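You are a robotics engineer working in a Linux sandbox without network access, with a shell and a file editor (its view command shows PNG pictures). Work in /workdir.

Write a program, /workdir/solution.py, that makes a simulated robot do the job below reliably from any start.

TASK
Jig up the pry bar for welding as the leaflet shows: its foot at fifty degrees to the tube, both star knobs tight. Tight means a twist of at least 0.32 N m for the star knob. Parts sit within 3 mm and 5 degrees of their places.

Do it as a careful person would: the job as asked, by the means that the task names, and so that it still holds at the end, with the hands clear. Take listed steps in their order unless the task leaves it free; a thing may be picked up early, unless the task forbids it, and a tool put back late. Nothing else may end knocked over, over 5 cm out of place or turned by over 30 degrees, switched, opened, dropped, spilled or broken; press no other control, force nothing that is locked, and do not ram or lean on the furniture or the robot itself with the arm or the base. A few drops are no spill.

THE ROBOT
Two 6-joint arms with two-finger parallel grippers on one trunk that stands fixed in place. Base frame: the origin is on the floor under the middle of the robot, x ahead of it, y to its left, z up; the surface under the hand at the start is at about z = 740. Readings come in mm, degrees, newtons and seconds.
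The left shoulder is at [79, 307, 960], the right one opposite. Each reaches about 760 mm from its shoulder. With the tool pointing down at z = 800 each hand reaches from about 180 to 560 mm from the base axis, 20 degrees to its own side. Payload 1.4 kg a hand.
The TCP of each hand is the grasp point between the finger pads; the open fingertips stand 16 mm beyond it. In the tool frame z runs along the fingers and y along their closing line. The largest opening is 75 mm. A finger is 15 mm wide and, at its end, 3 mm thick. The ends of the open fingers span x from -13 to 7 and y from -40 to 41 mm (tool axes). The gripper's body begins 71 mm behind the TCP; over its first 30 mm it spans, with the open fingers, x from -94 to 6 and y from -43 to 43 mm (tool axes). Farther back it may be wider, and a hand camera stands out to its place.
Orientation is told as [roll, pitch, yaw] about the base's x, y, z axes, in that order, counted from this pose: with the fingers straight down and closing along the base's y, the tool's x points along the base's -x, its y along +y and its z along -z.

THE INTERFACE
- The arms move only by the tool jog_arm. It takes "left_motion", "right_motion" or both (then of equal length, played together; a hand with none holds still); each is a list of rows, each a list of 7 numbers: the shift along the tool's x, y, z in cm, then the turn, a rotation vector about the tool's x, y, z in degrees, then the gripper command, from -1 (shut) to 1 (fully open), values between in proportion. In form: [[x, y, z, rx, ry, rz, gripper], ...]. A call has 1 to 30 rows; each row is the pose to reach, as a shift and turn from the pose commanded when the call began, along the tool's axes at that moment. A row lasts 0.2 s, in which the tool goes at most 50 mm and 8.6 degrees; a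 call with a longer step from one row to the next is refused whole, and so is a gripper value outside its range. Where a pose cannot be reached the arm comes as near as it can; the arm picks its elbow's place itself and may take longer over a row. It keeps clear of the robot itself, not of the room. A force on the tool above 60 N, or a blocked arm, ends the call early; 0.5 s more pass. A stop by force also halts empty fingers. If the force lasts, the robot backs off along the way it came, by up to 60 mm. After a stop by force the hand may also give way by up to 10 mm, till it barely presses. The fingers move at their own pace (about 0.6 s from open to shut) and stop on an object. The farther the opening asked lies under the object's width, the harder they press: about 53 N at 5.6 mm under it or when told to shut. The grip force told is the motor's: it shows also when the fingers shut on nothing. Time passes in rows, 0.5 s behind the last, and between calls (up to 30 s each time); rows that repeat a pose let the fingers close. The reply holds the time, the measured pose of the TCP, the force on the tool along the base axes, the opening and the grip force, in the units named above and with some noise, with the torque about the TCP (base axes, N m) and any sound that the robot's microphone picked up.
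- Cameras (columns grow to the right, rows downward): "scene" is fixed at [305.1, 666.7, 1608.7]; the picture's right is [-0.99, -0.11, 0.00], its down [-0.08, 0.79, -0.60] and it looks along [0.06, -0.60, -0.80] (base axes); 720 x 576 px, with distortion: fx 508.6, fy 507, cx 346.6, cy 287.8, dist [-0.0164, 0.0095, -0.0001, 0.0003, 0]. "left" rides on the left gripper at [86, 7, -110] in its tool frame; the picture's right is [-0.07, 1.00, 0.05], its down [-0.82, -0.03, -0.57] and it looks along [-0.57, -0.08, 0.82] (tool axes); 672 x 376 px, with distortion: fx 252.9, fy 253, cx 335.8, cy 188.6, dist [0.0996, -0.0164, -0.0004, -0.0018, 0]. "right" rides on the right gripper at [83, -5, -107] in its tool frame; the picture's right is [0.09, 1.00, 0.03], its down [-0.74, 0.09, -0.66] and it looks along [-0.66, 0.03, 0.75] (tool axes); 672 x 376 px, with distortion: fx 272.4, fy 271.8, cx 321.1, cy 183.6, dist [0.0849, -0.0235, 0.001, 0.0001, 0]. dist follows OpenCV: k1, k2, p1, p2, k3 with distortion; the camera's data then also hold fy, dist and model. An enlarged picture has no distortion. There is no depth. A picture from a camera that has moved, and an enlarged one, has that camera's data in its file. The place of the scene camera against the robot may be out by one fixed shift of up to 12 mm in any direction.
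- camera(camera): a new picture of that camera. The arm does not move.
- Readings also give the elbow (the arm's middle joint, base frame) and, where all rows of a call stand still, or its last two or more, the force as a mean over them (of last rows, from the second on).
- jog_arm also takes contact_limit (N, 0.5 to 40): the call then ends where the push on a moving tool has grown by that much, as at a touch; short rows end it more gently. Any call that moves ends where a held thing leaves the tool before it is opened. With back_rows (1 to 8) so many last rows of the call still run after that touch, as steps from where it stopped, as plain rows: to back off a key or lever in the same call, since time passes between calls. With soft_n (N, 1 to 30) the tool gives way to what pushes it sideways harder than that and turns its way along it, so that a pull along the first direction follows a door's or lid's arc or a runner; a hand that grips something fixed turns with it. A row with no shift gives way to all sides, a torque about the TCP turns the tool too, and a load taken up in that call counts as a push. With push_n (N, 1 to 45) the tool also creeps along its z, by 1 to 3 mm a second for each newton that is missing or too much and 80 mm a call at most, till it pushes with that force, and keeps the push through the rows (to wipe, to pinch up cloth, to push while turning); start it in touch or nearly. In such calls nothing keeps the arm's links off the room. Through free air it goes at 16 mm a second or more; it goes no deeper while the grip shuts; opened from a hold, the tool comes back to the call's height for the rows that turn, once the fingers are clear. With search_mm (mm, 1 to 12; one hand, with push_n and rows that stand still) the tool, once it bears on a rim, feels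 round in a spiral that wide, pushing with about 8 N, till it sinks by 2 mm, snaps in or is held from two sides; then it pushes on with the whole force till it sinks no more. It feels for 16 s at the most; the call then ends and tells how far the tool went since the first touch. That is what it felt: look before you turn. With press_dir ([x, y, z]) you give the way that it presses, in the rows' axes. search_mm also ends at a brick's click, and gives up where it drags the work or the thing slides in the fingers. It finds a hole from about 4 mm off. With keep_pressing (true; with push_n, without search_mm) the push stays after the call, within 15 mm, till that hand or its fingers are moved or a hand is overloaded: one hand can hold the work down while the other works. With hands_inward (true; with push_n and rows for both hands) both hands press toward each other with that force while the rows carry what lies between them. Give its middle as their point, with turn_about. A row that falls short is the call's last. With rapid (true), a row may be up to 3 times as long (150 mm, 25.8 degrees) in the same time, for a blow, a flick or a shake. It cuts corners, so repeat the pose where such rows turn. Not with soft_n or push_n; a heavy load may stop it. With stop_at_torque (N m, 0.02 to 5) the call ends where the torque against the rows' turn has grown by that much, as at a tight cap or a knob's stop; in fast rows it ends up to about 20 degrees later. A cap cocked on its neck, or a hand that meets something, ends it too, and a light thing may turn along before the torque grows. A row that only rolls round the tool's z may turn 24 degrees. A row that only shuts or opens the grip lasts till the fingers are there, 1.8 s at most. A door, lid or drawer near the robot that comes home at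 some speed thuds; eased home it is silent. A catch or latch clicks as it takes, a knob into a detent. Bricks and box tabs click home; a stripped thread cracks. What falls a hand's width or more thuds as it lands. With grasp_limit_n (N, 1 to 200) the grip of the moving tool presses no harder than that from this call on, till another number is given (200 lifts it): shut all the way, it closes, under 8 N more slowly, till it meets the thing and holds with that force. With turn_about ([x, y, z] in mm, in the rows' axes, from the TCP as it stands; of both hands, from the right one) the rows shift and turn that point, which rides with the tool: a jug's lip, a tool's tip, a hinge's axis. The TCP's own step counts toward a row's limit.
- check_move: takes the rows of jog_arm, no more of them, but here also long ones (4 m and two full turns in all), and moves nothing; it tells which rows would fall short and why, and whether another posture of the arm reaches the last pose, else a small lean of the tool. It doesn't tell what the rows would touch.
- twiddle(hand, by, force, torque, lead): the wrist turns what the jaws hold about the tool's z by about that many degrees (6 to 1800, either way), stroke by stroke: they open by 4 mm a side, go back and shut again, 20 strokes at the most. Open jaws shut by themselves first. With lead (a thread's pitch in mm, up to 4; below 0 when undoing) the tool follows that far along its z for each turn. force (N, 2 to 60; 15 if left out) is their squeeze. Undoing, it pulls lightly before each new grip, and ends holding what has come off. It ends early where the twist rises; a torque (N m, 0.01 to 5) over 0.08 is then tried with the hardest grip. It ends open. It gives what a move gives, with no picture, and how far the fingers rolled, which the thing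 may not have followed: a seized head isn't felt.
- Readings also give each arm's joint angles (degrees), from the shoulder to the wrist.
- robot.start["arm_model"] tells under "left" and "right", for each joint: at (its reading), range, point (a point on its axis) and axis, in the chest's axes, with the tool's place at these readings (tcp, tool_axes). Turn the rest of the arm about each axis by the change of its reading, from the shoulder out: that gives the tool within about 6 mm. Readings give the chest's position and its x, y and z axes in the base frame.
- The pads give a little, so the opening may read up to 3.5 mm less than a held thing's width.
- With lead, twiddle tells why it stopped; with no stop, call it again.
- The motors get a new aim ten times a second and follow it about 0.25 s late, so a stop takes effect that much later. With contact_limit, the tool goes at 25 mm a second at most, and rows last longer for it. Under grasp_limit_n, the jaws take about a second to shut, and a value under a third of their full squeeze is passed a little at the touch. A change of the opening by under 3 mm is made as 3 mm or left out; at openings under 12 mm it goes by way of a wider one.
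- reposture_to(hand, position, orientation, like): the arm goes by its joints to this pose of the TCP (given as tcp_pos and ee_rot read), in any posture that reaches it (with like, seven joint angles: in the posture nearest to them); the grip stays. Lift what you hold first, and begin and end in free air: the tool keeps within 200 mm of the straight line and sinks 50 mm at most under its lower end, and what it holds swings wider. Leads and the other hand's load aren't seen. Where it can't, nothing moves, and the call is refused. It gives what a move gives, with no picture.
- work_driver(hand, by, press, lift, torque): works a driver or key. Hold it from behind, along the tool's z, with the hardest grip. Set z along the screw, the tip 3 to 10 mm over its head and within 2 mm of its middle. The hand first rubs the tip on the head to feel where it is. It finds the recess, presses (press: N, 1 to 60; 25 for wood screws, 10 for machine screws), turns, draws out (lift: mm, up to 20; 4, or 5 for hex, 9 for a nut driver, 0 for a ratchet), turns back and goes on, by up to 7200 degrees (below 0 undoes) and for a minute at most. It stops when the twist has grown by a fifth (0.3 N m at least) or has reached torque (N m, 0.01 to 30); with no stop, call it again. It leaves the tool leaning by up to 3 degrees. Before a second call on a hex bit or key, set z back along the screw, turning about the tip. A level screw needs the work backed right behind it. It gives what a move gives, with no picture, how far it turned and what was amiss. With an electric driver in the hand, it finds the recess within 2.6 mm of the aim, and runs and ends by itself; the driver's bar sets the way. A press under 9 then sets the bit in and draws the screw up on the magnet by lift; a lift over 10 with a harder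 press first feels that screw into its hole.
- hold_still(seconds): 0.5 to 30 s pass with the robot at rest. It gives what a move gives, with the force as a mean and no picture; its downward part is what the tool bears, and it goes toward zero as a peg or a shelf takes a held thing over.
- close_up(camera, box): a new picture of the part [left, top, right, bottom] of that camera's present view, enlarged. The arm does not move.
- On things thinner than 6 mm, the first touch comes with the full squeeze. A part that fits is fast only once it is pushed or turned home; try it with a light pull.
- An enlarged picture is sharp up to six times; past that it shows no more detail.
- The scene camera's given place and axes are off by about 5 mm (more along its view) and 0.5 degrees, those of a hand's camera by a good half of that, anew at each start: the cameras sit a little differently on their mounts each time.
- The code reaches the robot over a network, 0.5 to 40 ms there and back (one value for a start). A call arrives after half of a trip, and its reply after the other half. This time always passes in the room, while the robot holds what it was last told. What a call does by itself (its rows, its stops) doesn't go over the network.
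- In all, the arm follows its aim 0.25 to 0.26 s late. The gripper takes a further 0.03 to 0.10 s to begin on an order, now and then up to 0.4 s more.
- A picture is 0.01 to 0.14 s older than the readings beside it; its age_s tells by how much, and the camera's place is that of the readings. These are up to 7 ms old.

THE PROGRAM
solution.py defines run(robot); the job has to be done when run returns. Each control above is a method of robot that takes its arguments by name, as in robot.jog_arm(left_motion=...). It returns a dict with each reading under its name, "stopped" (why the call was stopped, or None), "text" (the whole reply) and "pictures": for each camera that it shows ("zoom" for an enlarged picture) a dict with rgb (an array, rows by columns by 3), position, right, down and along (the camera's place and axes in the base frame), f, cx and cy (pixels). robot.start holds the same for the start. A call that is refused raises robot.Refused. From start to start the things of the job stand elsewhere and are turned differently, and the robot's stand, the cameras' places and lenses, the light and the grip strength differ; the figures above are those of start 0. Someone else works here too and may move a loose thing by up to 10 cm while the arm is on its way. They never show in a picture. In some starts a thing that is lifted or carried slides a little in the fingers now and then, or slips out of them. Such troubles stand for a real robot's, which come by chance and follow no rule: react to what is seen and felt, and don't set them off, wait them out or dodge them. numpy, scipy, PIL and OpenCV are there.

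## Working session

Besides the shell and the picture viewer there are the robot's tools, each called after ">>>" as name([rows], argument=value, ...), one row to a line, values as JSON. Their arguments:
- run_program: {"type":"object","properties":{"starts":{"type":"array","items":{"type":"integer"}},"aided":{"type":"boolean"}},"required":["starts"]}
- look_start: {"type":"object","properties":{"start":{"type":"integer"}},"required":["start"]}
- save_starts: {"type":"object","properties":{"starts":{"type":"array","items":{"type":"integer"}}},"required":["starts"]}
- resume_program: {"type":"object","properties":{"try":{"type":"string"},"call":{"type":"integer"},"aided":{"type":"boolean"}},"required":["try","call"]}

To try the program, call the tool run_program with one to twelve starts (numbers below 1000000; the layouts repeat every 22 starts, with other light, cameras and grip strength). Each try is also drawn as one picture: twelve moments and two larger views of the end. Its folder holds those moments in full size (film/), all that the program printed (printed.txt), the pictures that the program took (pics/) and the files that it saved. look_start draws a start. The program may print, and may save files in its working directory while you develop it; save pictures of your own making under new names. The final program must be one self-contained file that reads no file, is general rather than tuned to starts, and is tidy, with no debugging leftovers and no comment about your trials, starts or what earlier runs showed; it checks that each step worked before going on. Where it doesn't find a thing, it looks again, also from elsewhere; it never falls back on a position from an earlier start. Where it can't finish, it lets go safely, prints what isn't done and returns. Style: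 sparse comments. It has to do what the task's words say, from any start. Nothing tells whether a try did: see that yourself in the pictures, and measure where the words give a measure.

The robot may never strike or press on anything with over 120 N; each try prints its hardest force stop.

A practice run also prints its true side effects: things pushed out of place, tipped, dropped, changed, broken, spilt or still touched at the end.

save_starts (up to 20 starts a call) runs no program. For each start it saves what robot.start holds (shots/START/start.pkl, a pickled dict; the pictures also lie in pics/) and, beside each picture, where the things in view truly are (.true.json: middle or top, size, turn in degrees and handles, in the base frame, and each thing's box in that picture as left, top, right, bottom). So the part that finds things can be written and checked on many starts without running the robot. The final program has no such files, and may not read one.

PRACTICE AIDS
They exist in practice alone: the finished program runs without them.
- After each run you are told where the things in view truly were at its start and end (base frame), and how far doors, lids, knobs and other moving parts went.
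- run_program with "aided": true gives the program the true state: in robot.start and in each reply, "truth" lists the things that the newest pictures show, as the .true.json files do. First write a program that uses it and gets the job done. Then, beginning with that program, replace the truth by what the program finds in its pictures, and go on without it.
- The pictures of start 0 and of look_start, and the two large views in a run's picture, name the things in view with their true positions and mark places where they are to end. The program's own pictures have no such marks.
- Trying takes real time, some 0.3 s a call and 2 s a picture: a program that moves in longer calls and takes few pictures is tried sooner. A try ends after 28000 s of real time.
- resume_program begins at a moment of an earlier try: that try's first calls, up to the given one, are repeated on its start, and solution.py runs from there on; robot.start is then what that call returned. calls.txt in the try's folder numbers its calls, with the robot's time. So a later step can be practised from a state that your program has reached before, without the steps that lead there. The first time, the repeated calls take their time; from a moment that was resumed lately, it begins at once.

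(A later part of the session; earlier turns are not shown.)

```bash
cd /workdir && cat src/g_plan.py; cat src/i_job.py
```

```text
# ---------------------------------------------------------------- planning

ROUND = spin(np.arange(0, 360, 15.0))
# The poses of a part that cannot be told from the plain one.
SYMMETRY = {"pin": ROUND, "chill": ROUND, "saddle": ROUND[::12], "knob": ROUND[::4],
            "sleeve": np.vstack([ROUND, turned(ROUND, 180 * X, 17 * Z)])}
# How far each part goes down between first meeting the jig and sitting in its place.
DEPTH = {"chill": 12, "saddle": 12, "pin": 13, "block": 12, "tube": 17, "sleeve": 20, "foot": 35, "strap": 23, "knob": 6}
WEIGHT = {"tube": 4.0, "foot": 6.5, "block": 4.0, "strap": 2.0, "saddle": 1.5}
# The ways in which the jaws can close on a part, each with the spots to close on.
PINCHES = {
    "pin": [(Y, box([0], [0], (-7, 6, 16, 26))), (Z, [(0, 0, 9)])],
    "chill": [(Y, box([0], [0], (-6.5, 7.5, 11))), (Z, [(11, 0, 7)])],
    "saddle": [(X, [(0, 0, 8), (0, 19, 8), (0, 24, 20), (0, 0, -6.5)]), (Y, box((0, 7), [0], (7, 14, 21))),
               (Y, box((-6, 0, 6), [24], (21, 24.3)))],
    "block": [(rot(-3 * Z) @ Y, box((0, 13, 26, 40), [0], (7, 19))), (Z, box((0, 17, 34, 52), (-10, 10), [13]))],
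    "tube": [(Y, box((-125, -94, -62, -36, -12), [0], [10])), (Z, box((-94, -62, -30), (-12, 12), [10]))],
    "sleeve": [(Y, box([0], [0], (17, 28))), (Z, [(0, 0, 17)])],
    "foot": [(Y, box((16, 31), [-12], (5, 22, 39))), (rot(6.75 * Z) @ Y, box((52, 69), [-10], (5, 22, 39))),
             (Z, box((36, 52, 68), [-10], [22]))],
    "strap": [(X, box([0], (-30, -10, 10, 34), [40])), (X, box([0], [36], (8, 24))), (Y, [(0, 36, 14)]),
              (Z, box([0], (-35, -14, 14), [40])), *[(rot(a * Y) @ X, box([0], (-8, 8), [40])) for a in (-24, 24)]],
    "knob": [(Y, [(0, 0, 15)]), (X, [(0, 0, 15)]), (Z, [(13, 0, 15)])],
}
PAD = np.array([(x, 0, TIP - z) for z in np.r_[1:27:2, 29:66:4] for x in np.arange(5, -6.5 - 0.9 * z, -2 - 3 * (z > 27))])
PLAY, EDGE_GRIP_COST = 8.0, 7.0
# Where no grip can be reached, the jaws may close askew by these turns.
SKEWS = np.vstack([at_height(circle(angle, 8))[:, [0, 2, 1]] for angle in (12, 22, 32)])
# The foot goes in tip first and drawn back, where its taper leaves room; it then pushes the tube home and slides on.
TIP_FIRST = pose([(-28, -3.8, 38), (-8, 0.2, 36), (2.5, -0.8, 36)], rot(8 * Y))

Hold = collections.namedtuple("Hold", "cost grip width pose")
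Route = collections.namedtuple("Route", "cost legs pose", defaults=[None])


def symmetry(kind, scale):
    poses = SYMMETRY.get(kind, ROUND[:1])
    return pose(poses[:, :3, 3] * scale, poses[:, :3, :3])


def pinches(kind, shape, scale, hand_points):
    """The sound grips on a part: what speaks against each, the tool's pose in the part's frame, and the width."""
    rows, weight = [], shape.filling[0].mean(0)
    turns = (rot(np.outer(np.arange(0, 360, 15), Y))[:, None] @ rot([0 * Z, 180 * Z])).reshape(-1, 3, 3)
    depths = pose(np.outer(np.array([2.5, 6, 11]) - TIP, Z))
    for way, spots in PINCHES[kind]:
        for spot in np.multiply(spots, scale):
            on_axis = len(SYMMETRY.get(kind, ())) > 1 and norm(spot[:2]) == 0
            R = rot(align(Y, way) * (way[1] < 1)) @ turns[::1 + on_axis]
            grips = (pose(spot, R)[:, None] @ depths).reshape(-1, 4, 4)
            solids = shape.body.solids[:2] if kind == "saddle" and spot @ way > 20 else shape.body.solids
            first, last = Body(solids).span(apply(grips, PAD), way)
            low, high = first.min(1, keepdims=True), last.max(1, keepdims=True)
            touch = (first < low + 1.2) & (last > high - 1.2) & (PAD[:, 2] > -12)
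            if kind in ("pin", "chill", "sleeve") and way[2] == 0:
                touch &= np.abs(apply(grips, PAD)[..., 0]) < 1.5
            count = touch.sum(1, keepdims=True) + 1e-6
            middle = touch @ PAD / count
            spread = (norm(PAD - middle[:, None]) * touch).sum(1) / count[:, 0] + 1e-6
            lever = norm(np.cross(apply(grips, middle[:, None])[:, 0] - weight, way))
            grips = shifted(grips, (low + high) / 2 * way)
            cost = (5 + WEIGHT.get(kind, 0.8) * lever / 12) / spread + {0: 0, 1: 1.5}.get(way[2], EDGE_GRIP_COST)
            sound = (spread > 1.5) & (high - low < OPEN - PLAY)[:, 0]
            sound &= (shape.body.distance(apply(grips, hand_points)) > 0.07 * norm(hand_points)).all(1)
            sound &= shape.body.distance(apply(grips, finger_points((high - low + PLAY)[:, None])), 3).min(1) > 2.4
            rows += zip(cost[sound], grips[sound], (high - low)[sound, 0])
    return [np.array(column) for column in zip(*rows)]


def jaw_span(shape, grips):
    """How far a part reaches to either side between the fingers."""
    x, y, z = np.moveaxis(apply(np.float32(inv(grips)), shape.skin), -1, 0)
    between = (z < TIP + 1.5) & (x < 7.5) & (x > -8.5 - 0.9 * (TIP - z))
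    return np.where(between, y, 99).min(-1), np.where(between, y, -99).max(-1)


def slack(arm, tools, widths, obstacles, floor=-np.inf):
    """How much more room than it wants the hand has at each of these poses."""
    shut, wider = (np.float32(np.vstack([finger_points(width), PALM_SKIN, arm.fitting_points])) for width in (0, 1))
    widths, wanted = np.float32(np.broadcast_to(widths, len(tools))), 0.035 * norm(shut - TIP * Z)
    spare = np.full(len(tools), 8.0)
    for step in (9, 1):
        hopeful = np.flatnonzero(spare > -3)
        for i in np.array_split(hopeful, len(hopeful) // (300 * step) + 1):
            points = apply(np.float32(tools[i]), shut[::step] + np.multiply.outer(widths[i], (wider - shut)[::step]))
            spare[i] = (np.minimum(obstacles.distance(points, 14), points[..., 2] - floor) - wanted[::step]).min(1)
    return spare


def shortfall(value, enough, unit_size, least):
    return np.where(value < least, np.inf, (np.maximum(enough - value, 0) / unit_size) ** 2)


def backed(tool, distance):
    return tool @ pose(-distance * Z)


def cheapest(costs, groups):
    """The index of the lowest finite cost of each group, in the order of their costs."""
    order = np.argsort(costs)[:np.isfinite(costs).sum()]
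    return order[np.sort(np.unique(groups[order], return_index=True)[1])]


def varied(holds, count):
    """The best holds that differ from each other."""
    holds = sorted((hold for hold in holds if hold.cost < np.inf), key=COST)
    grips = np.reshape([hold.grip for hold in holds], (-1, 4, 4))
    return [holds[i] for i in distinct((grips[:, :3] * (25, 0, 30, 1)).reshape(-1, 12), count, 9.5)]


COST = operator.attrgetter("cost")


class Planner:
    """Chooses the grips by which a part gets from where it is to its place, from hand to hand if need be."""

    def __init__(self, room, kind):
        self.room, self.kind, self.shape = room, kind, room.shapes[kind]
        hand_points = np.vstack([PALM_SKIN] + [arm.housing for arm in room.arms])
        self.costs, self.grips, self.widths = pinches(kind, self.shape, room.plate.scale, hand_points)
        self.symmetry, self.plain_costs = symmetry(kind, room.plate.scale), self.costs

    def refresh(self):
        self.costs = self.plain_costs

    def tire_of(self, grip):
        """Makes a grip and its like dearer, so that a repeated attempt comes to use another."""
        distance, angle = gap(self.grips, (self.symmetry @ grip)[:, None])
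        self.costs = self.costs + (distance + angle < 20).any(0)

    def rate(self, arm, tools, widths, obstacles, placing, leeway=0.0, via=()):
        """What speaks against each of these tool poses."""
        costs = np.full(len(tools), np.inf)
        i = np.flatnonzero((tools[:, 2, 2] < 0.1) & (inverse(arm.base, tools)[1] > -15))
        if not len(i):
            return costs
        tools, openings = tools[i], widths[i] + PLAY
        passed = [shifted(tools, (DEPTH[self.kind] + 12) * Z), backed(tools, 35)] + [each[i] for each in via]
        q, margin = arm.joints(np.array([tools] + passed), 3)
        q, margin = q[:3], np.minimum(margin[0], margin.min(0) + 2)
        elevation = unit((tools @ arm.given_mount - tools)[:, :3, 3])[:, 2]
        cost = (angle_between(tools[:, :3, 2], -Z) / 50) ** 2 + shortfall(margin, 7, 5, 0.5 - leeway)
        cost += shortfall(elevation, 0.55, 0.3 if placing else 0.5, -0.2)
        sight_lines = np.multiply.outer(np.linspace(0.3, 1, 8), arm.given_mount[:3, 3] - np.outer((0, 70), Z)).reshape(-1, 3)
        cost += shortfall(self.room.trunk.distance(apply(tools, sight_lines)).min(1), 15, 8, -np.inf)
        k = np.flatnonzero(cost < np.inf)
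        cost[k] += shortfall(slack(arm, tools[k], openings[k], obstacles, self.room.bench), 3.5, 2.5, -0.5 - leeway / 2)
        k = np.flatnonzero(cost < np.inf)
        for k in np.array_split(k, len(k) // 300 + 1)[:len(k)]:
            gaps = self.room.clearance(arm, q[:, k], obstacles + self.room.parked(arm.partner), hand=False)
            cost[k] += shortfall(gaps.reshape(3, -1).min(0), 30, 14, 3 - leeway)
            cost[k] += shortfall(slack(arm, backed(tools[k], 20), openings[k], obstacles), 2, 2.5, -1 - leeway / 2)
        costs[i] = cost
        return costs

    def holds(self, arm, poses, obstacles, placing, held=None, via=()):
        """The holds that an arm can have on the part at any of these poses: with any grip, or with the one it has."""
        costs, grips, widths = (np.array([value]) for value in held[:3]) if held else (self.costs, self.grips, self.widths)
        s, g = np.indices((len(poses), len(grips))).reshape(2, -1)
        leeway = 3.0 * bool(held)
        cost = costs[g] + self.rate(arm, shifted(poses, leeway * Z)[s] @ grips[g], widths[g], obstacles, placing, leeway,
                                    [poses[s] @ T @ grips[g] for T in via])
        return [Hold(cost[k], grips[g[k]], widths[g[k]], poses[s[k]]) for k in cheapest(cost, g * 4 + s % 4)]

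    def skew_holds(self, arm, part, obstacles):
        """Holds in which the jaws close askew on a lying part, with the poses into which they may turn it."""
        poses = (part.T @ self.symmetry)[::1 + (len(self.symmetry) > 6)]
        s, g, k = np.indices((len(poses), len(self.grips), len(SKEWS))).reshape(3, -1)
        tools = poses[s] @ self.grips[g] @ turned(np.eye(4), SKEWS, (TIP - 6) * Z)[k]
        i = np.flatnonzero((tools[:, 2, 2] < -0.3) & (inverse(arm.base, tools)[1] > -15) & (self.costs[g] < 5))
        i = i[arm.joints(tools[i], 2)[1] > 0] if len(i) else i
        i = self.room.rng.permutation(i)[:4000]
        low, high = jaw_span(part.shape, inv(part.T) @ tools[i])
        tools, widths, g = tools[i] @ pose(np.outer(low + high, Y / 2)), high - low, g[i]
        cost = self.costs[g] + 2 + norm(SKEWS[k[i]]) / 6
        cost[(widths > OPEN - PLAY) | (widths < self.widths[g] - 1)] = np.inf
        i = np.flatnonzero(cost < np.inf)
        cost[i] += self.rate(arm, tools[i], widths[i], obstacles + part.body, False)
        return [Hold(cost[k], self.grips[g[k]], widths[k], tools[k] @ inv(self.grips[g[k]])) for k in cheapest(cost, g)]

    def partners(self, arm, hold, others):
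        """What it costs to join a hold with each of the other hand's, and that hand's grip in doing so."""
        taker = arm.partner
        grips = self.symmetry[:, None] @ np.array([other.grip for other in others])
        widths = np.array([other.width for other in others]) + PLAY
        local = inv(hold.grip) @ grips
        s, g = np.nonzero(local[..., 2, 2] < 0.6)
        cost = np.full(grips.shape[:2], np.inf)
        cost[s, g] = 4 + shortfall(slack(taker, local[s, g], widths[g], jaws(hold.width + 3) + arm.fittings), 6, 2.5, 0.5)
        return cost.min(0), grips[cost.argmin(0), np.arange(len(others))]

    def meeting(self, arm, grip, other_grip):
        """A pose in the air, low over the work, at which both hands can have these grips on the part."""
        room, hands = self.room, ((arm, grip), (arm.partner, other_grip))
        spots = room.rng.uniform((300, -150, room.bench + 90), (540, 200, room.bench + 280), (12000, 3))
        R = Rotation.from_quat(room.rng.normal(size=(len(spots), 4))).as_matrix()
        poses = pose(spots - R @ self.shape.centre, R)
        for hand, held in hands:
            poses = poses[inverse(hand.base, poses @ held)[1] > 4]
        if not len(poses):
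            return None
        q, margin = zip(*[hand.joints(np.array([poses @ held, backed(poses @ held, 60)]), 2) for hand, held in hands])
        centres = apply(poses, [self.shape.centre])[:, 0]
        cost = shortfall(np.min(margin, (0, 1)), 18, 8, 3) + centres[:, 2] / 60 + norm(centres - room.plate.centre) / 100
        cost += sum(np.maximum((poses @ held)[:, 2, 2], 0) for _, held in hands)
        cost += shortfall(90 - np.abs(q)[..., 4].max((0, 1)), 40, 12, 8)
        obstacles = room.standing() + room.trunk
        for i in np.argsort(cost)[:min(80, np.isfinite(cost).sum())]:
            if obstacles.distance(apply(poses[i], self.shape.skin)).min() > 30 and all(
                    room.clearance(hand, q[k][:, i], obstacles).min() > 25
                    and room.clearance(hand, q[k][:, i], hand.partner.body(q[1 - k][0, i]), hand=False).min() > 20
                    for k, (hand, _) in enumerate(hands)):
                return poses[i]
        return None

    def extended(self, route, others):
        """The routes that go on from this one by handing the part over."""
        arm, hold = route.legs[-1]
        costs, grips = self.partners(arm, hold, others) if others else ((), ())
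        return [Route(route.cost + cost + other.cost, route.legs + [(arm.partner, other._replace(grip=grip))])
                for cost, grip, other in zip(costs, grips, others) if cost < np.inf]

    def routes(self, starts, ends):
        """Chains of holds that lead from a starting hold to a final one, the cheapest first."""
        found, chains = [], []
        for arm, holds in starts.items():
            final = {hold.grip.tobytes(): hold for hold in ends[arm][::-1]}
            found += [Route(hold.cost + end.cost, [(arm, hold)], end.pose)
                      for hold in holds if (end := final.get(hold.grip.tobytes()))]
            chains += [Route(hold.cost, [(arm, hold)]) for hold in varied(holds, 14)]
        finals = {arm: varied(holds, 40) for arm, holds in ends.items()}
        free = varied(map(Hold, self.costs, self.grips, self.widths, self.grips), 120)
        for _ in range(3):
            bound = min([chain.cost for chain in chains], default=np.inf) + 5
            yield from sorted((route for route in found if route.cost < bound), key=COST)[:6]
            found = [route for route in found if route.cost >= bound]
            found += [route for chain in chains for route in self.extended(chain, finals[chain.legs[-1][0].partner])]
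            yield from sorted((route for route in found if route.cost < bound + 6), key=COST)[:6]
            found = [route for route in found if route.cost >= bound + 6]
            longer = {id(route.legs[-1][1].pose): route for route in sorted(
                (route for chain in chains for route in self.extended(chain, free)), key=COST, reverse=True)}
< truncated lines 244-295 >
...ated]

    def recheck(self, parts, views):
        """Keeps those of the parts that the pictures still show."""
        room = self.room
        for part in parts:
            again = match(room, part.kind, part.shape, part.T[None], views, room.standing(part))
            part.T = again.T
            if again.merit < 0.62:
                room.parts.remove(part)

    def search_bench(self):
        """Looks over the whole bench for the boards and the parts; returns guesses for those still missing."""
        room = self.room
        views = room.survey(AREA, room.likely_spots(300), 8, (220, 340))
        del room.fixtures[2:]
        board = Search(room, views).board([jig_board_shape(room.plate.scale)], 0.45)
        room.recalibrate(views, [room.plate] + [board] * bool(board))
        Search(room, views).board([bar_board_shape(stretch) for stretch in (0.95, 1, 1.06)], 0.34)
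        self.recheck(self.loose_parts(), views)
        return Search(room, views).parts(0.7)

    def take_stock(self):
        for guess in sorted(self.search_bench(), key=MERIT, reverse=True):
            if guess.merit > 0.4 and guess.kind in missing_kinds(self.room):
                self.look_round(guess.centre, 30 + guess.shape.radius / 2)

    def look_round(self, centre, radius):
        """Looks closely at a patch of the bench, for the parts that are missing."""
        views, area = self.room.survey_patch(centre, radius, 3 + (radius > 100))
        self.recheck([part for part in self.loose_parts() if norm((part.centre - centre)[:2]) < radius], views)
        Search(self.room, views, area).parts(0.68)

    def goals(self, place):
        goal = self.room.plate.at(*place[1:])
        if place == SLEEVE and TUBE in self.filled:
            goal[:2, 3] = self.filled[TUBE].T[:2, 3]
        return goal @ (ROUND if place.kind == "knob" else self.planners[place.kind].symmetry)

    def misfit(self, part, place):
        """How far a part is from its place, in mm and degrees."""
        goals, weights = self.goals(place), SLEEVE_WEIGHTS if part.kind == "sleeve" else 1
        distance = norm((apply(goals, [part.shape.centre]) - part.centre) * weights)
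        angle = angle_between(goals[:, :3, 2], part.T[:3, 2]) if len(goals) > 2 else gap(goals, part.T)[1]
        return distance.min(), angle.min()

    def roughly_in(self, place):
        return [part for part in self.room.parts if part.kind == place.kind and self.misfit(part, place)[0] < 12]

    def covered(self, place):
        return any(other in self.filled for other in HELD_DOWN_BY.get(place, ()))

    def sits(self, part, place):
        """Asks for a margin as long as the part can still be set anew."""
        return np.max(self.misfit(part, place) / TOLERANCE) < (1 if self.covered(place) else 0.75)

    def verify(self, part, place, arm=None):
        """Measures whether a part sits in its place: from where the arm is, and in doubt from more sides."""
        room, hands = self.room, self.hands
        with contextlib.suppress(Lost):
            if arm and hands.look_at(part, arm, SET_IN, 0.3 if hands.sight_jig(arm) else 2) and self.sits(part, place):
                return True
        spots = apply(part.T, part.shape.filling[0][:20])
        room.clear_view(spots)
        hands.follow_jig()
        views, arm = hands.pictures([None], part, 20), room.nearest_arm(part.centre)
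        for _ in room.tour(arm, spots, 3, (150, 260), room.bench + 85, np.tile(0.3 * np.eye(3), (len(spots), 1, 1))):
            if hands.sight_jig(arm):
                views += hands.pictures([arm], part, 20)
        hands.locate(part, views, (4, 10), 0.3)
        return self.sits(part, place)

    def accept(self, part, place):
        """Counts a part as seated, and from now on as a landmark of the jig."""
        goals = self.goals(place)
        goal = goals[gap(goals, part.T)[1].argmin()]
        part.T = levelled(part, goal)
        if part.kind in ("chill", "saddle", "pin", "block", "knob"):
            part.T[:3, 3] = goal[:3, 3]
        self.filled[place] = part
        self.room.seated = list(self.filled.values())

    def vacate(self, place):
        self.filled.pop(place, None)
        self.tight.discard(place)
        self.room.seated = list(self.filled.values())

    def plan(self, part, goals):
        """The best way to bring a part to one of these poses, or None."""
        room, planner, holder = self.room, self.planners[part.kind], self.holder()
        obstacles = room.standing(part) + room.trunk
        via = TIP_FIRST[::2] if part.kind == "foot" else ()
        ends = {arm: planner.holds(arm, goals, obstacles, True, None, via) for arm in room.arms}
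        if holder:
            held = Hold(0.0, inv(holder.grip), holder.width + 1, part.T)
            ends[holder] += planner.holds(holder, goals, obstacles, True, held, via)
            return planner.route({holder: [held]}, ends)
        starts = {arm: planner.holds(arm, part.T @ planner.symmetry, obstacles, False) for arm in room.arms}
        route = planner.route(starts, ends)
        if route and route.legs[0][1].cost < 9:
            return route
        return planner.route({arm: starts[arm] + planner.skew_holds(arm, part, obstacles) for arm in room.arms}, ends)

    def take(self, part, goals, route):
        """Gets the part into a hand that can bring it to one of the goals; returns that hand and that goal."""
        if not self.holder():
            arm, hold = route.legs[0]
            self.planners[part.kind].tire_of(hold.grip)
            self.hands.pick(arm, part, hold, DEPTH[part.kind] + 15)
        for _ in range(6):
            route = self.plan(part, goals)
            if not route:
                break
            if len(route.legs) == 1:
                return self.holder(), route.pose
            _, hold = route.legs[1]
            self.planners[part.kind].tire_of(hold.grip)
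            self.hands.hand_over(self.holder(), hold.grip, hold.width, route.pose)
        self.put_aside()
        raise Trouble(f"the {part.kind} cannot be brought to its place as it is held")

    def resting_places(self, part, rests, boards):
        """Poses in which the part lies by itself on one of the boards."""
        room, poses = self.room, [np.zeros((0, 4, 4))]
        R = rot(room.rng.uniform(0, 360, (400, 1)) * Z) @ np.array(rests)[room.rng.integers(len(rests), size=400), :3, :3]
        for board in boards:
            spots = apply(board.T, at_height(room.rng.uniform((-130, -75), (130, 75), (len(R), 2))))
            tried = pose(spots - R @ part.shape.centre, R)
            tried[:, 2, 3] = board.body.high[0, 2] - (R[:, 2] @ part.shape.corners.T).min(1)
            others = room.standing(part, board) + Body(board.body.solids[1:])
            poses.append(tried[others.distance(apply(tried, part.shape.skin[::3])).min(1) > 15][:60])
        return np.concatenate(poses)

    def put_aside(self):
        """Lays down what a hand holds: on a firm face if the grip allows, else as it is held."""
        room, arm = self.room, self.holder()
        part, obstacles = arm.load, room.standing() + room.trunk
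        held = Hold(0.0, inv(arm.grip), arm.width + 1, part.T)
        firm, shaky = ([T for T, tilt in part.shape.rests if tilt > least] for least in (12, 0))
        hanging = [pose(R=rot(angle * Y)) @ arm.grip for angle in (180, 160)]
        for rests, boards in itertools.product((firm, shaky, hanging), (room.fixtures[2:], [room.plate])):
            holds = self.planners[part.kind].holds(arm, self.resting_places(part, rests, boards), obstacles, True, held)
            if holds:
                return self.hands.set_down(arm, holds[0].pose)
        raise Trouble(f"there is no place to lay the {part.kind} down")

    def loosen(self, part):
        """Deals with a part for which no way is found: looks at it more closely, and then draws it nearer."""
        arm = self.room.nearest_arm(part.centre)
        self.awkward[part] += 1
        if self.awkward[part] % 3 == 2 and norm((part.centre - arm.base)[:2]) > 600:
            self.hands.drag(arm, part)
        elif self.awkward[part] % 3 != 1:
            return self.take_stock()
        self.look_round(part.centre, 70 + part.shape.radius / 2)

    def bring(self, part, place, route):
        """Takes a part to its place and lets it go; returns the arm that did so."""
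        hands, sliding = self.hands, part.kind in SLIDING
        if sliding and not self.holder() and (part in self.roughly_in(place) or self.covered(place)):
            (arm, hold), goal = route.legs[0], self.goals(place)[0]
            hands.pick(arm, part, hold, 0)
            if not self.covered(place):
                hands.aim(arm, goal, 0)
                hands.lower(arm, goal, wiggles=2)
        else:
            arm, goal = self.take(part, self.goals(place), route)
            hands.seat(arm, goal @ pose(1.5 * X * (part.kind == "tube")))
        hands.true_up(arm, goal) if sliding else hands.let_go(arm)
        return arm

    def candidates(self, places):
        """Pairs of a part and one of these places that is meant for it, and in which none of the other parts lies."""
        holder, kinds = self.holder(), {place.kind for place in places}
        parts = [part for part in self.loose_parts() if part.kind in kinds]
        for part, place in itertools.product([holder.load] if holder else parts, places):
            others = sum((other.body for other in parts if other is not part), Body())
            if part.kind == place.kind and others.distance(apply(self.goals(place)[0], part.shape.skin)).min() > 1:
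                yield part, place

    def fit_one(self, places):
        """Fills one of these places."""
        pairs = list(self.candidates(places))
        options = [(route, part, place) for part, place in pairs if (route := self.plan(part, self.goals(place)))]
        if not options:
            self.put_aside() if self.holder() else self.loosen(pairs[0][0]) if pairs else self.take_stock()
            raise Trouble(f"no {places[0].kind} " + ("can be brought to its place" if pairs else "is to be seen"))
        route, part, place = min(options, key=lambda option: option[0].cost)
        try:
            arm = self.bring(part, place, route)
        except Lost:
            # A part that slips out at the last moment may have dropped right in.
            if self.holder() or part not in self.roughly_in(place):
                raise
            arm = None
        if not self.verify(part, place, arm):
            raise Trouble("the {} sits {:.1f} mm and {:.1f} degrees off".format(part.kind, *self.misfit(part, place)))
        self.accept(part, place)
        self.planners[part.kind].refresh()

    def tighten(self, place):
        knob, seat = self.filled[place], place._replace(height=KNOB_SEAT)
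        self.room.seated.remove(knob)
        try:
            arm = self.hands.screw(knob, self.goals(seat)[0])
            self.hands.look_at(knob, arm, np.diag([1, 1, 0.05, 1, 1, 0.003]))
            if not self.verify(knob, seat, arm):
                raise Trouble("the knob binds before it is down on its strap")
            self.accept(knob, seat)
            self.filled[place] = self.filled.pop(seat)
            self.tight.add(place)
        finally:
            self.room.seated = list(self.filled.values())

    def review(self):
        """Looks whether all that was seated still sits in its place."""
        room, views = self.room, self.hands.follow_jig()
        for place, part in list(self.filled.items()):
            fit = max((Fit([part], views, room.standing(part), FLAT, reaches) for reaches in ((2, 1), (8, 4, 2, 1))),
                      key=SUPPORT)
            seen = Thing(part.kind, part.shape, fit.T)
            if part.kind != "knob" and fit.expected.sum() > 0.4 * part.shape.aspects[3].mean():
                if fit.support < 0.35 or norm(seen.centre - part.centre) > (1.8 if self.sits(seen, place) else 0.9):
                    self.vacate(place)
                    if any(self.verify(part, place) for _ in range(3 if self.covered(place) else 1)):
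                        self.accept(part, place)

    def relieve_pins(self):
        """Where a stop pin leans in its hole, has the part that presses on it set anew instead."""
        for place, pressing in PRESSED_BY.items():
            if place not in self.filled and self.roughly_in(place) and self.roughly_in(pressing):
                self.accept(self.roughly_in(place)[0], place)
                self.vacate(pressing)

    def recover(self, trouble, count):
        lost = isinstance(trouble, Lost) and trouble.part in self.loose_parts()
        if self.holder() and (lost or count % 3 == 0):
            self.put_aside()
        if lost:
            self.room.parts.remove(trouble.part)
            self.look_round(trouble.part.centre, 100 + trouble.part.shape.radius / 2)

    def advance(self):
        """Does the next thing that the leaflet asks for; tells whether there was one."""
        if not self.hands:
            self.get_ready()
        if not self.holder():
            self.review()
            self.relieve_pins()
        for step in STEPS:
            places = [place for place in step if place not in self.filled]
            if any(self.covered(place) and (place != TUBE or self.tight) for place in places):
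                return False
            if places:
                self.fit_one(places)
                return True
        for place in KNOBS:
            if place not in self.tight:
                self.tighten(place)
                return True
        return False

    def work(self):
        pending, attempts = [], collections.Counter()
        while max(attempts.values(), default=0) < 12:
            stage = len(self.filled) + len(self.tight)
            attempts[stage] += 1
            try:
                if pending:
                    self.recover(*pending.pop())
                if not self.advance():
                    return
            except (*SETBACKS, self.room.robot.Refused) as trouble:
                print(f"Setback: {trouble}.")
                pending = [(trouble.with_traceback(None), attempts[stage])]

    def leave(self):
        """Empties the hands and takes them clear of the work."""
        for _ in range(3):
            with contextlib.suppress(Trouble):
                if self.holder():
                    self.put_aside()
        for arm in list(self.room.berths) * 2:
            with contextlib.suppress(Trouble):
                self.room.park(arm)

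    def undone(self):
        empty = [f"a {place.kind} is not in its place" for step in STEPS for place in step if place not in self.filled]
        return empty + ["a knob is not tight" for place in KNOBS if place not in self.tight]


def run(robot):
    job = Job(robot)
    job.work()
    job.leave()
    print("Not done: " + "; ".join(job.undone()) + "." if job.undone() else "The pry bar is jigged up.")
```

```bash
cd /workdir && cat src/e_room.py | sed -n 1,215p; sed -n 255,275p runs/041_start90/log.txt | cut -c1-600; ls runs/041_start90/cp | tail -5; ls runs/041_start90/film
```

```text
# -------------------------------------------------------------------- room

BENCH_GUESS, SIZE_SPREAD = 740.0, 0.015
AREA = np.array([(130.0, -580), (880, 800)])
WORK_RADIUS = 655.0
JOINT_REACH = np.array([6, 6, 5, 3, 3, 2])
FINGER_SKIN = np.vstack([Body.of(FINGER[0]).skin(3.5), Body.of(*FINGER[1:]).skin(7)])
PALM_SKIN = PALM.skin(11)
LINK_SKINS = [link.skin(28) for link in LINKS]


def finger_points(width):
    finger = FINGER_SKIN + Y * width / 2
    return np.concatenate([finger, finger * (1, -1, 1)], -2)


class Room:
    """The two arms, the cameras, and all that is known to stand on the bench."""

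    def __init__(self, robot):
        self.robot, self.rng = robot, np.random.default_rng(0)
        self.arms = [Arm(robot, "left"), Arm(robot, "right")]
        self.arms[0].partner, self.arms[1].partner = self.arms[::-1]
        picture = robot.start["pictures"]["scene"]
        self.scene = View(picture, camera_pose(picture), None)
        self.bench = BENCH_GUESS
        self.plate, self.leaflet, self.fixtures, self.parts, self.seated = None, None, [], [], []
        self.berths, self.shapes = {}, {}

    def things(self, *left_out):
        """Everything that is known to stand on the bench."""
        left_out += tuple(arm.load for arm in self.arms)
        return [thing for thing in self.fixtures + self.parts if thing not in left_out]

    def standing(self, *left_out):
        return Body(solid for thing in self.things(*left_out) for solid in thing.body.solids)

    @property
    def trunk(self):
        """The robot's trunk, placed by where the arms' feet have been found."""
        left, right = (arm.base + arm.error[6:9] for arm in self.arms)
        given = np.mean([arm.base for arm in self.arms], 0)
        return TRUNK.moved(pose((left + right) / 2, rot(align(Y, left - right))) @ pose(-given))

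    def top_at(self, spot):
        """The height of the bench, board or plate under a spot."""
        heights = self.bench + np.arange(0.5, 32)
        solid = sum((thing.body for thing in self.fixtures), Body()).distance(at_height(spot[:2]) + heights[:, None] * Z) < 0
        return self.bench + solid.sum()

    def nearest_arm(self, spot):
        return min(self.arms, key=lambda arm: norm(arm.base - spot))

    def in_the_way_of(self, arm):
        return self.standing() + arm.partner.body() + arm.partner.cargo() + self.trunk

    def elbow_room(self, points):
        """How far points lie inside the space that is free of walls: round the robot, and round the jig."""
        xy, side = points[..., :2], self.scene.eye[1]
        own = np.min([xy[..., 1] - min(-440, side), max(440, side) - xy[..., 1], 480 - xy[..., 0]], 0)
        return np.maximum(own, WORK_RADIUS - norm(xy - self.plate.T[:2, 3])) if self.plate else own

    def clearance(self, arm, q, obstacles, floor=None, hand=True):
        """How far the arm and its load stay from everything, itself included, in each of these postures."""
        frames = arm.frames(np.reshape(q, (-1, 6)))
        outline = arm.outline - arm.jaw_travel * (OPEN - (arm.width if hand else 40))
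        outline = np.vstack([outline, apply(arm.grip, arm.load.shape.skin)]) if arm.load and hand else outline
        outer = apply(frames[-1], outline)
        points = np.concatenate([outer] * hand + [apply(frames[i], LINK_SKINS[i]) for i in (2, 3)], 1)
        gaps = [obstacles.distance(points).min(1), self.elbow_room(points).min(1) + 25,
                points[..., 2].min(1) - (self.bench if floor is None else floor)]
        gaps += [2 * TRUNK.distance(apply(forward(arm.base, np.reshape(q, (-1, 6))), outline)).min(1) - 8]
        far_out = outer[:, norm(outline + TOOL) > 80]
        gaps += [LINKS[i].distance(apply(inv(frames[i]), far_out)).min(1) + 15 for i in range(3)]
        wrist_reach = (inv(frames[0]) @ frames[4])[:, 0, 3]
        return np.min(gaps + [wrist_reach - 50], 0)

    def path(self, arm, goal, margin):
        """Corners of a joint path to a posture that keeps the margin, or as much of it as its ends allow."""
        obstacles, start = self.in_the_way_of(arm), arm.q
        ends = arm.tool_at(np.array([start, goal]))
        snug = np.minimum(self.clearance(arm, [start, goal], obstacles), margin)

        def free(a, b):
            q = np.linspace(a, b, 4 + int(np.abs(b - a) @ JOINT_REACH / 20))
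            for some in (q[::-6], q):
                distance, angle = gap(ends[:, None], arm.tool_at(some)[None])
                need = np.minimum(snug[:, None] - 3 + (distance + angle) * margin / 250, margin).min(0)
                if (self.clearance(arm, some, obstacles) < need).any():
                    return False
            return True

        def exits(length):
            for branches, T in zip(trees, ends):
                for way in (Z, -T[:3, 2]):
                    q, spare = arm.joints(shifted(T, length * way))
                    q = q if spare > 0 else np.clip(branches[0][0] - (0, length / 7, 0, 0, 0, 0), LOW, HIGH)
                    yield q

        def detours():
            for length in (40, 90, 160):
                yield from exits(length)
            for attempt in range(120):
                via = start + self.rng.uniform(0, 1, 6) * (goal - start) + self.rng.normal(0, 8 + attempt / 4, 6)
                yield np.clip(via + (0, -20, 5, 0, 0, 0), LOW + (4, 4, 27, 4, 4, 4), HIGH - 4)

        trees = [[[start]], [[goal]]]
        if free(start, goal):
            return [goal]
        for via in detours():
            links = [next((branch + [via] for branch in branches[:7] + branches[7:][-3:] if free(branch[-1], via)), None)
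                     for branches in trees]
            if all(links):
                return links[0][1:] + links[1][-2::-1]
            for branches, link in zip(trees, links):
                branches += [link] * bool(link)
        return None

    def travel(self, arm, goal):
        """Takes the arm to a posture along a path that touches nothing."""
        goal = np.clip(goal, LOW + 1, HIGH - 1)
        corners = self.path(arm, goal, 25) or self.path(arm, goal, 12)
        if not corners:
            raise Trouble(f"the {arm.side} arm finds no free path")
        arm.fix = np.eye(4)
        arm.move(corners)

    def choose_berth(self, arm, spots):
        """A posture clear of the work that hides few of these spots from the scene camera."""
        q = self.rng.uniform((0, -70, 70, 0, 0, -60), (135, 45, 160, 82, 0, 60), (500, 6)) * (arm.sign, 1, 1, 1, 1, 1)
        q = np.vstack([self.berths.get(arm, q[0]), q])
        hand = apply(arm.tool_at(q), arm.outline)
        compact = (norm((hand - arm.base)[..., :2]).max(1) < 400) & (hand[..., 0].max(1) < 330)
        aside = ((hand[..., 1] * arm.sign).min(1) > 400) & bool(self.plate)
        q = q[compact | aside]
        gaps = self.clearance(arm, q, self.standing() + self.trunk, self.bench + 130)
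        q = q[gaps >= min(35, np.sort(gaps)[-6])][:70]
        hidden = [arm.body(posture).hides(spots, self.scene.eye, -15).mean() for posture in q]
        return q[np.argmin(hidden + np.minimum(norm(q - arm.q), 50) / 2000 + np.abs(q[:, 0] - 60 * arm.sign) / 3000)]

    def clear_view(self, spots):
        for arm in self.arms:
            self.berths[arm] = self.choose_berth(arm, spots)
            self.park(arm)

    def parked(self, arm):
        return arm.body(self.berths[arm])

    def park(self, arm):
        if np.abs(arm.q - self.berths[arm]).max() > 3:
            self.travel(arm, self.berths[arm])

    def picture(self, arm, frame):
        """A close-up by an arm's camera, or by the scene camera if no arm is given."""
        reply = self.robot.close_up(camera=arm.side if arm else "scene", box=[float(v) for v in np.ravel(frame)])
        if arm:
            arm.read_picture(reply["pictures"]["zoom"])
        robot_body = sum((a.body(fittings=a is not arm) for a in self.arms), self.trunk)
        return View(reply["pictures"]["zoom"], self.camera(arm).T, robot_body, arm)

    def camera(self, arm):
        if arm is None:
            return self.scene
        arm.lens.T = arm.tool @ arm.mount()
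        return arm.lens

    def picture_of(self, arm, points, border=8.0):
        """A close-up of these points with a border in mm, or None if the camera does not face them."""
        lens = self.camera(arm)
        pixels = lens.project(points)
        border = border * lens.f / norm(points - lens.eye).min() + 3
        low, high = np.clip([pixels.min(0) - border, pixels.max(0) + border], 0, lens.size)
        if (high - low).min() < border:
            return None
        half = lens.size / 2 * max(((high - low) / lens.size).max(), 1 / 7)
        middle = np.clip((low + high) / 2, half, lens.size - half)
        return self.picture(arm, [middle - half, middle + half])

    def viewpoints(self, arm, target, distance, slant, count=1500, above=17.0):
        """Postures in which the hand's camera sees the target over its fingers."""
        angles = self.rng.uniform((-180, 180 - slant[1], -180), (180, 180 - slant[0], 180), (count, 3))
        R = Rotation.from_euler("ZYZ", angles, degrees=True).as_matrix()
        cameras = pose(target - R[..., 2] * self.rng.uniform(*distance, (count, 1)), R @ rot(-above * X))
        q, margin = arm.joints(cameras @ inv(arm.mount()))
        return q[margin > 5]

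    def go_to_first(self, arm, postures, floor):
        """Goes to the first of these postures that is free and can be reached."""
        obstacles = self.in_the_way_of(arm)
        free = (q for q in postures[:150] if self.clearance(arm, q, obstacles, floor)[0] > 30)
        for q in itertools.islice(free, 3):
            try:
                self.travel(arm, q)
                return True
            except Trouble:
                continue
        return False

    def outlook(self, arm, cameras, spots):
        """What the hand's camera, from each of these poses, would tell about each spot, as a 3 x 3 matrix."""
        local, rays = apply(inv(cameras), spots), spots - cameras[:, None, :3, 3]
        free = lookup(arm.window, (local[..., :2] / np.maximum(local[..., 2:], 1) + (1.05, 0.55)) * 20)
        way = unit(rays)
        weight = free * np.minimum(250 / norm(rays), 1.2) ** 2 * np.interp(-way[..., 2], (0.5, 0.75, 0.97, 1), (0, 1, 1, 0.5))
        return weight[..., None, None] * (np.eye(3) - way[..., None] * way[..., None, :])

    def tour(self, arm, spots, count, distance, floor, knowledge):
        """Takes the hand's camera to places that show the spots from many sides, and halts at each."""
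        aims = spots[self.rng.integers(len(spots), size=8000)]
        q = self.viewpoints(arm, aims, distance, (5, 50), len(aims))
        q = q[np.abs(q[:, 4]) < 50][:400]
        q = q[self.clearance(arm, q, self.in_the_way_of(arm), floor) > 30] if len(q) else q
        outlooks, chosen = self.outlook(arm, arm.tool_at(q) @ arm.mount(), spots) if len(q) else [], []
 714  770   grasped 15.1 of 15.5 [-0.6 -0.2  0.1]
 718  772     see strap l 0.81 [0.8 0. ] d [-0.1 -0.1 -0.7] [0.3 0.1 0.4] sc 0.0 L E[ 0.2  0.1 -0.1] t81/81
 718  772  hand over from left
 723  784     see strap l 0.77 [0.8 0.8] d [0.3 0.2 1. ] [-0.3  0.  -0. ] sc 1.1 L E[-0.4  2.2  1.9] t174/175
 727  788     see strap r 0.78 [0.8 0.8] d [-0.9 -1.7  2.2] [-0.3  0.1 -0.1] sc 2.6 L E[-0.5  0.  -0.1] t174/174
 730  790     see strap r 0.79 [0.8 0.8] d [-0.   0.6  0.8] [ 0.1  0.1 -0. ] sc 2.6 L E[-1.3  0.3 -0.7] t174/174
 733  793   grasped 21.1 of 21.3 [ 0.8 -0.1 -0.7]
 737  796     see strap r 0.75 [0.7 0.8] d [-0.8  0.1 -1. ] [-0.1 -0.1 -0.1] sc 1.8 L E[-0.4  0.7 -0.5] t175/175
 737  796  hand over from right
 738  797    > l left hand out of reach, approached as far as the arm can: row 4 (row 4: the arm would meet the other arm; shor
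 739  797 TROUBLE the left arm was stopped: out of reach
 739  797  hand over from right
 740  799    > l left hand out of reach, approached as far as the arm can: row 1 (row 1: the arm would meet the other arm; shor
 741  799 TROUBLE the left arm was stopped: out of reach
 741  799  hand over from right
 742  801    > l left hand out of reach, approached as far as the arm can: row 1 (row 1: the arm would meet the other arm; shor
 743  801 TROUBLE the left arm was stopped: out of reach
 743  801 PUT ASIDE
 744  803    > l left hand out of reach, approached as far as the arm can: row 1 (row 1: the arm would meet the other arm; shor
 745  803 TROUBLE the left arm was stopped: out of reach
 745  803  hand over from right
0741.pkl
0745.pkl
0747.pkl
0751.pkl
0753.pkl
00_0s.png
01_24s.png
02_71s.png
03_103s.png
04_131s.png
05_166s.png
06_257s.png
07_320s.png
08_401s.png
09_505s.png
10_694s.png
11_811s.png
```

```bash
cd /workdir && cat dev/trace.py | head -120; cat dev/off.py; ls runs/041_start90; sed -n 215,260p src/e_room.py
```

```text
"""Dev-only tracing: exec'd after the sources."""
import io
LOG=None; SHOTS=[]; ROBOT=None; JOB=None; LAST={}
def say(*a): print('%4d %4d'%(ROBOT.n,LAST.get('t',0)),*a,file=LOG)
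def wrapm(cls,name,before=None,after=None):
    f=getattr(cls,name)
    @functools.wraps(f)
    def g(*a,**k):
        if before: before(*a,**k)
        r=f(*a,**k)
        if after: after(r,*a,**k)
        return r
    setattr(cls,name,g)
def _draw(im,v,shape,T,col):
    i,_=shape.visible(apply(inv(T),v.eye)); s=shape
    a=v.project(apply(T,s.points[i]-s.tangents[i]*s.lengths[i,None]*.25)); b=v.project(apply(T,s.points[i]+s.tangents[i]*s.lengths[i,None]*.25))
    for p,q in zip(a,b):
        if max(np.abs(p).max(),np.abs(q).max())<3000: cv2.line(im,tuple(int(x*16) for x in p),tuple(int(x*16) for x in q),col,1,cv2.LINE_AA,4)
def shot(tag,fit,things):
    os.makedirs('o',exist_ok=True); ims=[]
    for v,sh in zip(fit.views,fit.shifts):
        im=v.rgb.copy()
        for t,T in things:
            if t.kind=='plate':
                for p in v.project(apply(T,MARK_POINTS*t.scale)):
                    if np.abs(p).max()<3000: cv2.circle(im,tuple(int(x*16) for x in p),10,(0,255,0),-1,cv2.LINE_AA,4)
            else: _draw(im,v,t.shape,shifted(T,sh),(255,0,255))
        im=cv2.resize(im,(672 if v.arm else 470,376),interpolation=cv2.INTER_AREA)
        ims.append(im)
    if ims:
        im=np.hstack(ims); cv2.putText(im,'%d %s %.2f'%(ROBOT.n,tag,fit.support),(4,22),0,.8,(255,255,0),2); cv2.imwrite('o/%04d_%s.jpg'%(ROBOT.n,tag),im[...,::-1])
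NAMES={'stop pin':'pin','tube saddle':'saddle','clamp strap':'strap','copper chill block':'chill','angle block':'block','handle tube':'tube','steel sleeve':'sleeve','forged bar foot':'foot','star knob':'knob','jig plate':'plate'}
def mid(p,T=None): return apply(p.T if T is None else T,(p.shape.corners.min(0)+p.shape.corners.max(0))/2)
def start_truth(): return [dict(t,kind=NAMES.get(t['name'])) for t in ROBOT.start.get('truth',[])]
def tie_truth(job):
    """the similarity that takes true places into the program's frame"""
    R=job.room; T=start_truth(); pl=[t for t in T if t['kind']=='plate']
    if not pl or hasattr(job,'tie'): return
    s=pl[0]['size'][0]/400; o=np.r_[pl[0]['centre'][:2],pl[0]['foot_top_z'][0]+PLATE_TOP*s]; O=R.plate.T[:3,3].copy(); k=R.plate.scale/s; d=[]
    for p in R.parts:
        c=[np.array(t['centre'])-o for t in T if t['kind']==p.kind]
        if c: c=min(c,key=lambda c:norm(c-mid(p)+O)); d.append(wrap(heading(mid(p)-O)-heading(c)))
    job.tie=(o,O,k*rot(np.median(d)*Z)); say('tie scale %.3f yaw %.1f'%(k,np.median(d)),(O-o).round())
def true_of(part):
    if not hasattr(JOB,'tie') or not hasattr(ROBOT,'start') or not isinstance(vars(ROBOT).get('last'),dict): return None
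    o,O,M=JOB.tie; c=[dict(t,c=O+M@(t['centre']-o)) for t in ROBOT.last.get('truth',[]) if NAMES.get(t['name'])==part.kind]
    return min(c,key=lambda t:norm(t['c']-mid(part))) if c else None
def err(part,T=None):
    t=true_of(part); T=part.T if T is None else T
    return '' if t is None else 'E%s t%d/%d'%(((mid(part,T)-t['c'])@(JOB.room.plate.T[:3,:3] if part.kind!='foot' else T[:3,:3])).round(1),round(angle_between(T[:3,2],Z)),t['tilt'])
def extra(r): return [l[:110] for l in r['text'].split('\n') if not l.startswith(('stops so far','left_','right_','chest','time','left joints','right joints'))]
class _P(pickle.Pickler):
    def persistent_id(s,o):
        if o is ROBOT: return 'robot'
        if isinstance(o,type) and globals().get(o.__name__) is o and o.__module__==Job.__module__: return o.__name__
class _U(pickle.Unpickler):
    def persistent_load(s,p): return ROBOT if p=='robot' else globals()[p]
def checkpoint(*a,**k):
    if JOB is None: return
    os.makedirs('cp',exist_ok=True); _P(open('cp/%04d.pkl'%ROBOT.n,'wb')).dump({k:v for k,v in vars(JOB).items() if k!='planners'})
def restore(path):
    global JOB
    ROBOT.n=int(path[-8:-4]); JOB=Job.__new__(Job); vars(JOB).update(_U(open(path,'rb')).load()); R=JOB.room; R.shapes=part_shapes(R.plate.scale)
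    for p in R.parts: p.shape=R.shapes[p.kind]
    JOB.set_up(); return JOB
def trace(robot):
    global LOG,ROBOT
    from rec import Rec
    ROBOT=robot if type(robot).__name__=='Replay' else Rec(robot); LOG=open('log.txt','w',buffering=1); cv2.setNumThreads(1)
    def fit_after(r,s,things,views,*a,**k): s.views=views; s.things=[(t,s.motion@t.T) for t in things]; LAST['fit']=s
    wrapm(Fit,'__init__',after=fit_after)
    def job_init(r,s,*a):
        global JOB
        JOB=s
    wrapm(Job,'__init__',after=job_init)
    def rd(r,s,reply):
        LAST['t']=reply['time']; e=extra(reply)
        if e and ROBOT.n and LAST.get('said')!=ROBOT.n: LAST['said']=ROBOT.n; say('   >',s.side[0],' | '.join(e))
    wrapm(Arm,'read',after=rd)
    Trouble.__init__=lambda s,*a:(Exception.__init__(s,*a),say('TROUBLE',a[0]),isinstance(s,Lost) and 'fit' in LAST and shot('lost',LAST['fit'],LAST['fit'].things))[0]
    def loc_b(s,part,*a,**k): LAST['T']=part.T
    def loc_a(fit,s,part,views,spread,sl):
        arm=next((v.arm for v in views if v.arm),None)
        R=arm.tool[:3,:3] if arm else np.eye(3); say('    see',part.kind,arm.side[0] if arm else '-','%.2f'%fit.support,(fit.found/(fit.expected+1)).round(1),'d',((part.centre-apply(LAST['T'],part.shape.centre))@R).round(1),(rotvec(part.T@inv(LAST['T']))@R).round(1),'sc %.1f'%norm(fit.shifts[-1]),'L' if sl>1 else 'S',err(part)); shot(part.kind,fit,[(part,part.T)])
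        if 1:
            pickle.dump(dict(n=ROBOT.n,prior=LAST['T'],spread=spread,true=true_of(part),found=fit.found,held=bool(arm and arm.load is part),kind=part.kind,T=part.T,scale=s.room.plate.scale,slack=sl,views=[dict(jpg=cv2.imencode('.jpg',v.rgb,[1,96])[1],f=v.f,cx=v.middle[0]+.5,cy=v.middle[1]+.5,T=v.T,arm=bool(v.arm),cover=(s.room.standing(part)+v.robot_body).between(part.centre,v.eye,part.shape.radius+15).solids) for v in views]),open('looks.pkl','ab'))
    wrapm(Hands,'locate',loc_b,loc_a)
    def sj(fit,s,arm,*a,**k):
        f=fit or LAST['fit']; p=arm.tool[:3,3]; say('    jig' if fit else '    NOJIG',arm.side[0],'%.2f %d'%(f.support,f.found.sum()),(apply(f.motion,p)-p).round(1),rotvec(f.motion).round(1)); shot('jig',f,f.things)
    wrapm(Hands,'sight_jig',after=sj)
    wrapm(Hands,'follow_jig',lambda s:LAST.update(P=s.room.plate.T),lambda r,s:LAST['P'] is s.room.plate.T or say('PLATE MOVED %.1f mm %.2f deg'%gap(LAST['P'],s.room.plate.T)))
    wrapm(Hands,'pick',lambda s,arm,part,h,l:say(' pick',part.kind,arm.side,'cost %.1f lean %d'%(h.cost,angle_between((h.pose@h.grip)[:3,2],-Z)),part.centre.round(),h.grip[:3,3].round(),h.grip[:3,2].round(1)))
    wrapm(Hands,'grasp',after=lambda r,s,arm,part,grip,width,*a:say('  grasped %.1f of %.1f'%(arm.width,width),(inv(arm.tool)@part.T@grip)[:3,3].round(1)))
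    wrapm(Hands,'hand_over',lambda s,g,*a:(checkpoint(),say(' hand over from',g.side)))
    wrapm(Hands,'seat',lambda s,arm,goal,*a:(checkpoint(),say(' seat',arm.load.kind,arm.side,'lean %d'%angle_between((goal@inv(arm.grip))[:3,2],-Z))))
    wrapm(Hands,'aim',after=lambda r,s,arm,goal,h,*a:setattr(arm.load,'T',arm.tool@arm.grip) or say('  aimed',(inv(goal)@arm.load.T)[:3,3].round(1),rotvec(inv(goal)@arm.load.T).round(1),err(arm.load)))
    def sh(r,arm,*a,**k):
        if 'goal' in LAST and arm.load: LAST['trail'].append('%.1f/%.1f'%(apply(arm.tool@arm.grip-LAST['goal'],arm.load.shape.centre)[2],(arm.tool-arm.tool_at(arm.aim))[2,3]))
    wrapm(Arm,'send',after=sh)
    wrapm(Hands,'lower',lambda s,arm,goal,*a,**k:LAST.update(goal=goal,trail=[]),lambda r,s,arm,goal,*a,**k:(LAST.pop('goal'),say('  lowered' if r<3 else '  BLOCKED',' '.join(LAST['trail']),(inv(goal)@arm.tool@arm.grip)[:3,3].round(1),arm.reply[arm.side+'_force'])))
    wrapm(Hands,'turning_arc',after=lambda r,s,*a:say(' arc',r[0].side,len(r[1]),len(r[1]) and round(angle_between(r[1][0,:3,2],-Z))))
    wrapm(Hands,'stroke',after=lambda r,s,arm,*a:say('  TIGHT' if r else '    stroke',arm.reply[arm.side+'_force'],arm.reply[arm.side+'_ft_torque']))
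    wrapm(Hands,'drag',lambda s,arm,p:say('DRAG',arm.side,p.kind,p.centre.round()))
    wrapm(Hands,'true_up',lambda *a:say(' true up'))
    def limit(s):
        st=len(s.filled)+len(s.tight); LAST.setdefault('seen',collections.Counter())[st]+=1; LAST.setdefault('t0',ROBOT.start['time'])
        if LAST['seen'][st]>6 or LAST.get('t',0)-LAST['t0']>2400: raise RuntimeError('DEV LIMIT')
    wrapm(Job,'advance',limit); wrapm(Job,'advance',checkpoint)
    wrapm(Job,'put_aside',lambda s:say('PUT ASIDE'))
    wrapm(Job,'take_stock',after=lambda r,s:(say('STOCK boards',len(s.room.fixtures)-2,'missing',missing_kinds(s.room)),tie_truth(s)))
    wrapm(Job,'look_round',after=lambda r,s,c,rad:say('LOOKED',c.round(),round(rad),'missing',missing_kinds(s.room)))
    wrapm(Job,'sits',after=lambda r,s,part,place:(r and part not in s.room.parts) or say("misfit" if r else 'MISFIT',part.kind,'%.1f mm %.1f deg'%s.misfit(part,place),(apply(inv(s.goals(place)[0]),part.centre)-part.shape.centre).round(1),err(part)))
    return ROBOT
def dev_run(robot,body):
    """Starts afresh, or from the checkpoint named in /workdir/resume.txt when the robot's clock is past zero."""
    import traceback,resource
    r=trace(robot)
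    try:
        if robot.start['time']>1: job=restore('/workdir/runs/'+open('/workdir/resume.txt').read().strip())
        else: job=Job(r); job.get_ready()
import sys; sys.path.insert(0,"/workdir/dev")
"""Offline access to a checkpoint: job=cp('023',391)."""
from cache import *
for _f in sorted(glob.glob('/workdir/src/*.py')): exec(compile(open(_f).read(),_f,'exec'))
exec(open('/workdir/dev/trace.py').read())
def cp(run,n,start=''):
    global ROBOT,LOG
    ROBOT=Stub(); LOG=sys.stdout
    return restore(glob.glob('/workdir/runs/%s_start%s*/cp/%04d.pkl'%(run,start,n))[0])
calls.txt
cp
film
film.png
log.txt
looks.pkl
o
pics
printed.txt
rec.pkl
solution.py
        outlooks, chosen = self.outlook(arm, arm.tool_at(q) @ arm.mount(), spots) if len(q) else [], []
        for _ in range(min(count, len(q))):
            best = np.log(np.linalg.det(knowledge + outlooks)).sum(1).argmax()
            knowledge += outlooks[best]
            outlooks[best] = 0
            chosen.append(q[best])
        while chosen:
            chosen.sort(key=lambda posture: -norm((posture - arm.q) * (2, 1, 1, 1, 1, 1)))
            if self.go_to_first(arm, [chosen.pop()], floor):
                yield

    def likely_spots(self, count):
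        side = self.rng.normal((0, 380, 0), (150, 130, 0), (count, 3)) * self.rng.choice([-1, 1], (count, 1))
        spots = at_height(self.plate.T[:2, 3], self.bench + 20) + side @ self.leaflet.T[:3, :3].T
        return spots[((spots[:, :2] > AREA[0]) & (spots[:, :2] < AREA[1])).all(1)]

    def scene_pictures(self, area):
        xs, ys = (np.linspace(low, high, int((high - low) / 380) + 2) for low, high in area.T)
        return [self.picture_of(None, box(x, y, [self.bench + 20]), 0) for x in zip(xs, xs[1:]) for y in zip(ys, ys[1:])]

    def survey(self, area, spots, count, distance):
        """Pictures of an area of the bench by the scene camera, and of some spots in it by each hand's camera."""
        self.clear_view(spots)
        views, knowledge = self.scene_pictures(area), np.tile(0.3 * np.eye(3), (len(spots), 1, 1))
        for arm in self.arms:
            for _ in self.tour(arm, spots, count, distance, self.bench + 85, knowledge):
                views.append(self.picture_of(arm, spots, 50))
            self.park(arm)
        return [view for view in views if view]

    def survey_patch(self, centre, radius, count):
        area = centre[:2] + np.array([[-radius - 50], [radius + 50]])
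        spots = at_height(circle(radius * self.rng.uniform(0.1, 1, 60), 60, centre[:2]), self.bench + 25)
        return self.survey(area, spots, count, (160 + radius / 3, 340)), area

    def spot_plate(self):
        """A fit of the plate, at its drawn size, to the scene camera's picture."""
        height = BENCH_GUESS + PLATE_TOP
        for xs, ys in (((270, 720), (-220, 470)), ((180, 760), (-450, 200)), ((180, 760), (0, 700))) * 2:
            self.clear_view(self.rng.uniform((xs[0], ys[0], height), (xs[1], ys[1], height), (200, 3)))
            view = self.picture_of(None, box(xs, ys, [height]))
            guesses = plate_guesses(view, height) if view else []
            if len(guesses):
                fit = self.refit_plate(seek_plate(view, guesses, 1.0, self.rng))
                if fit.found[0] > 250 and fit.support > 0.5:
                    return fit
```

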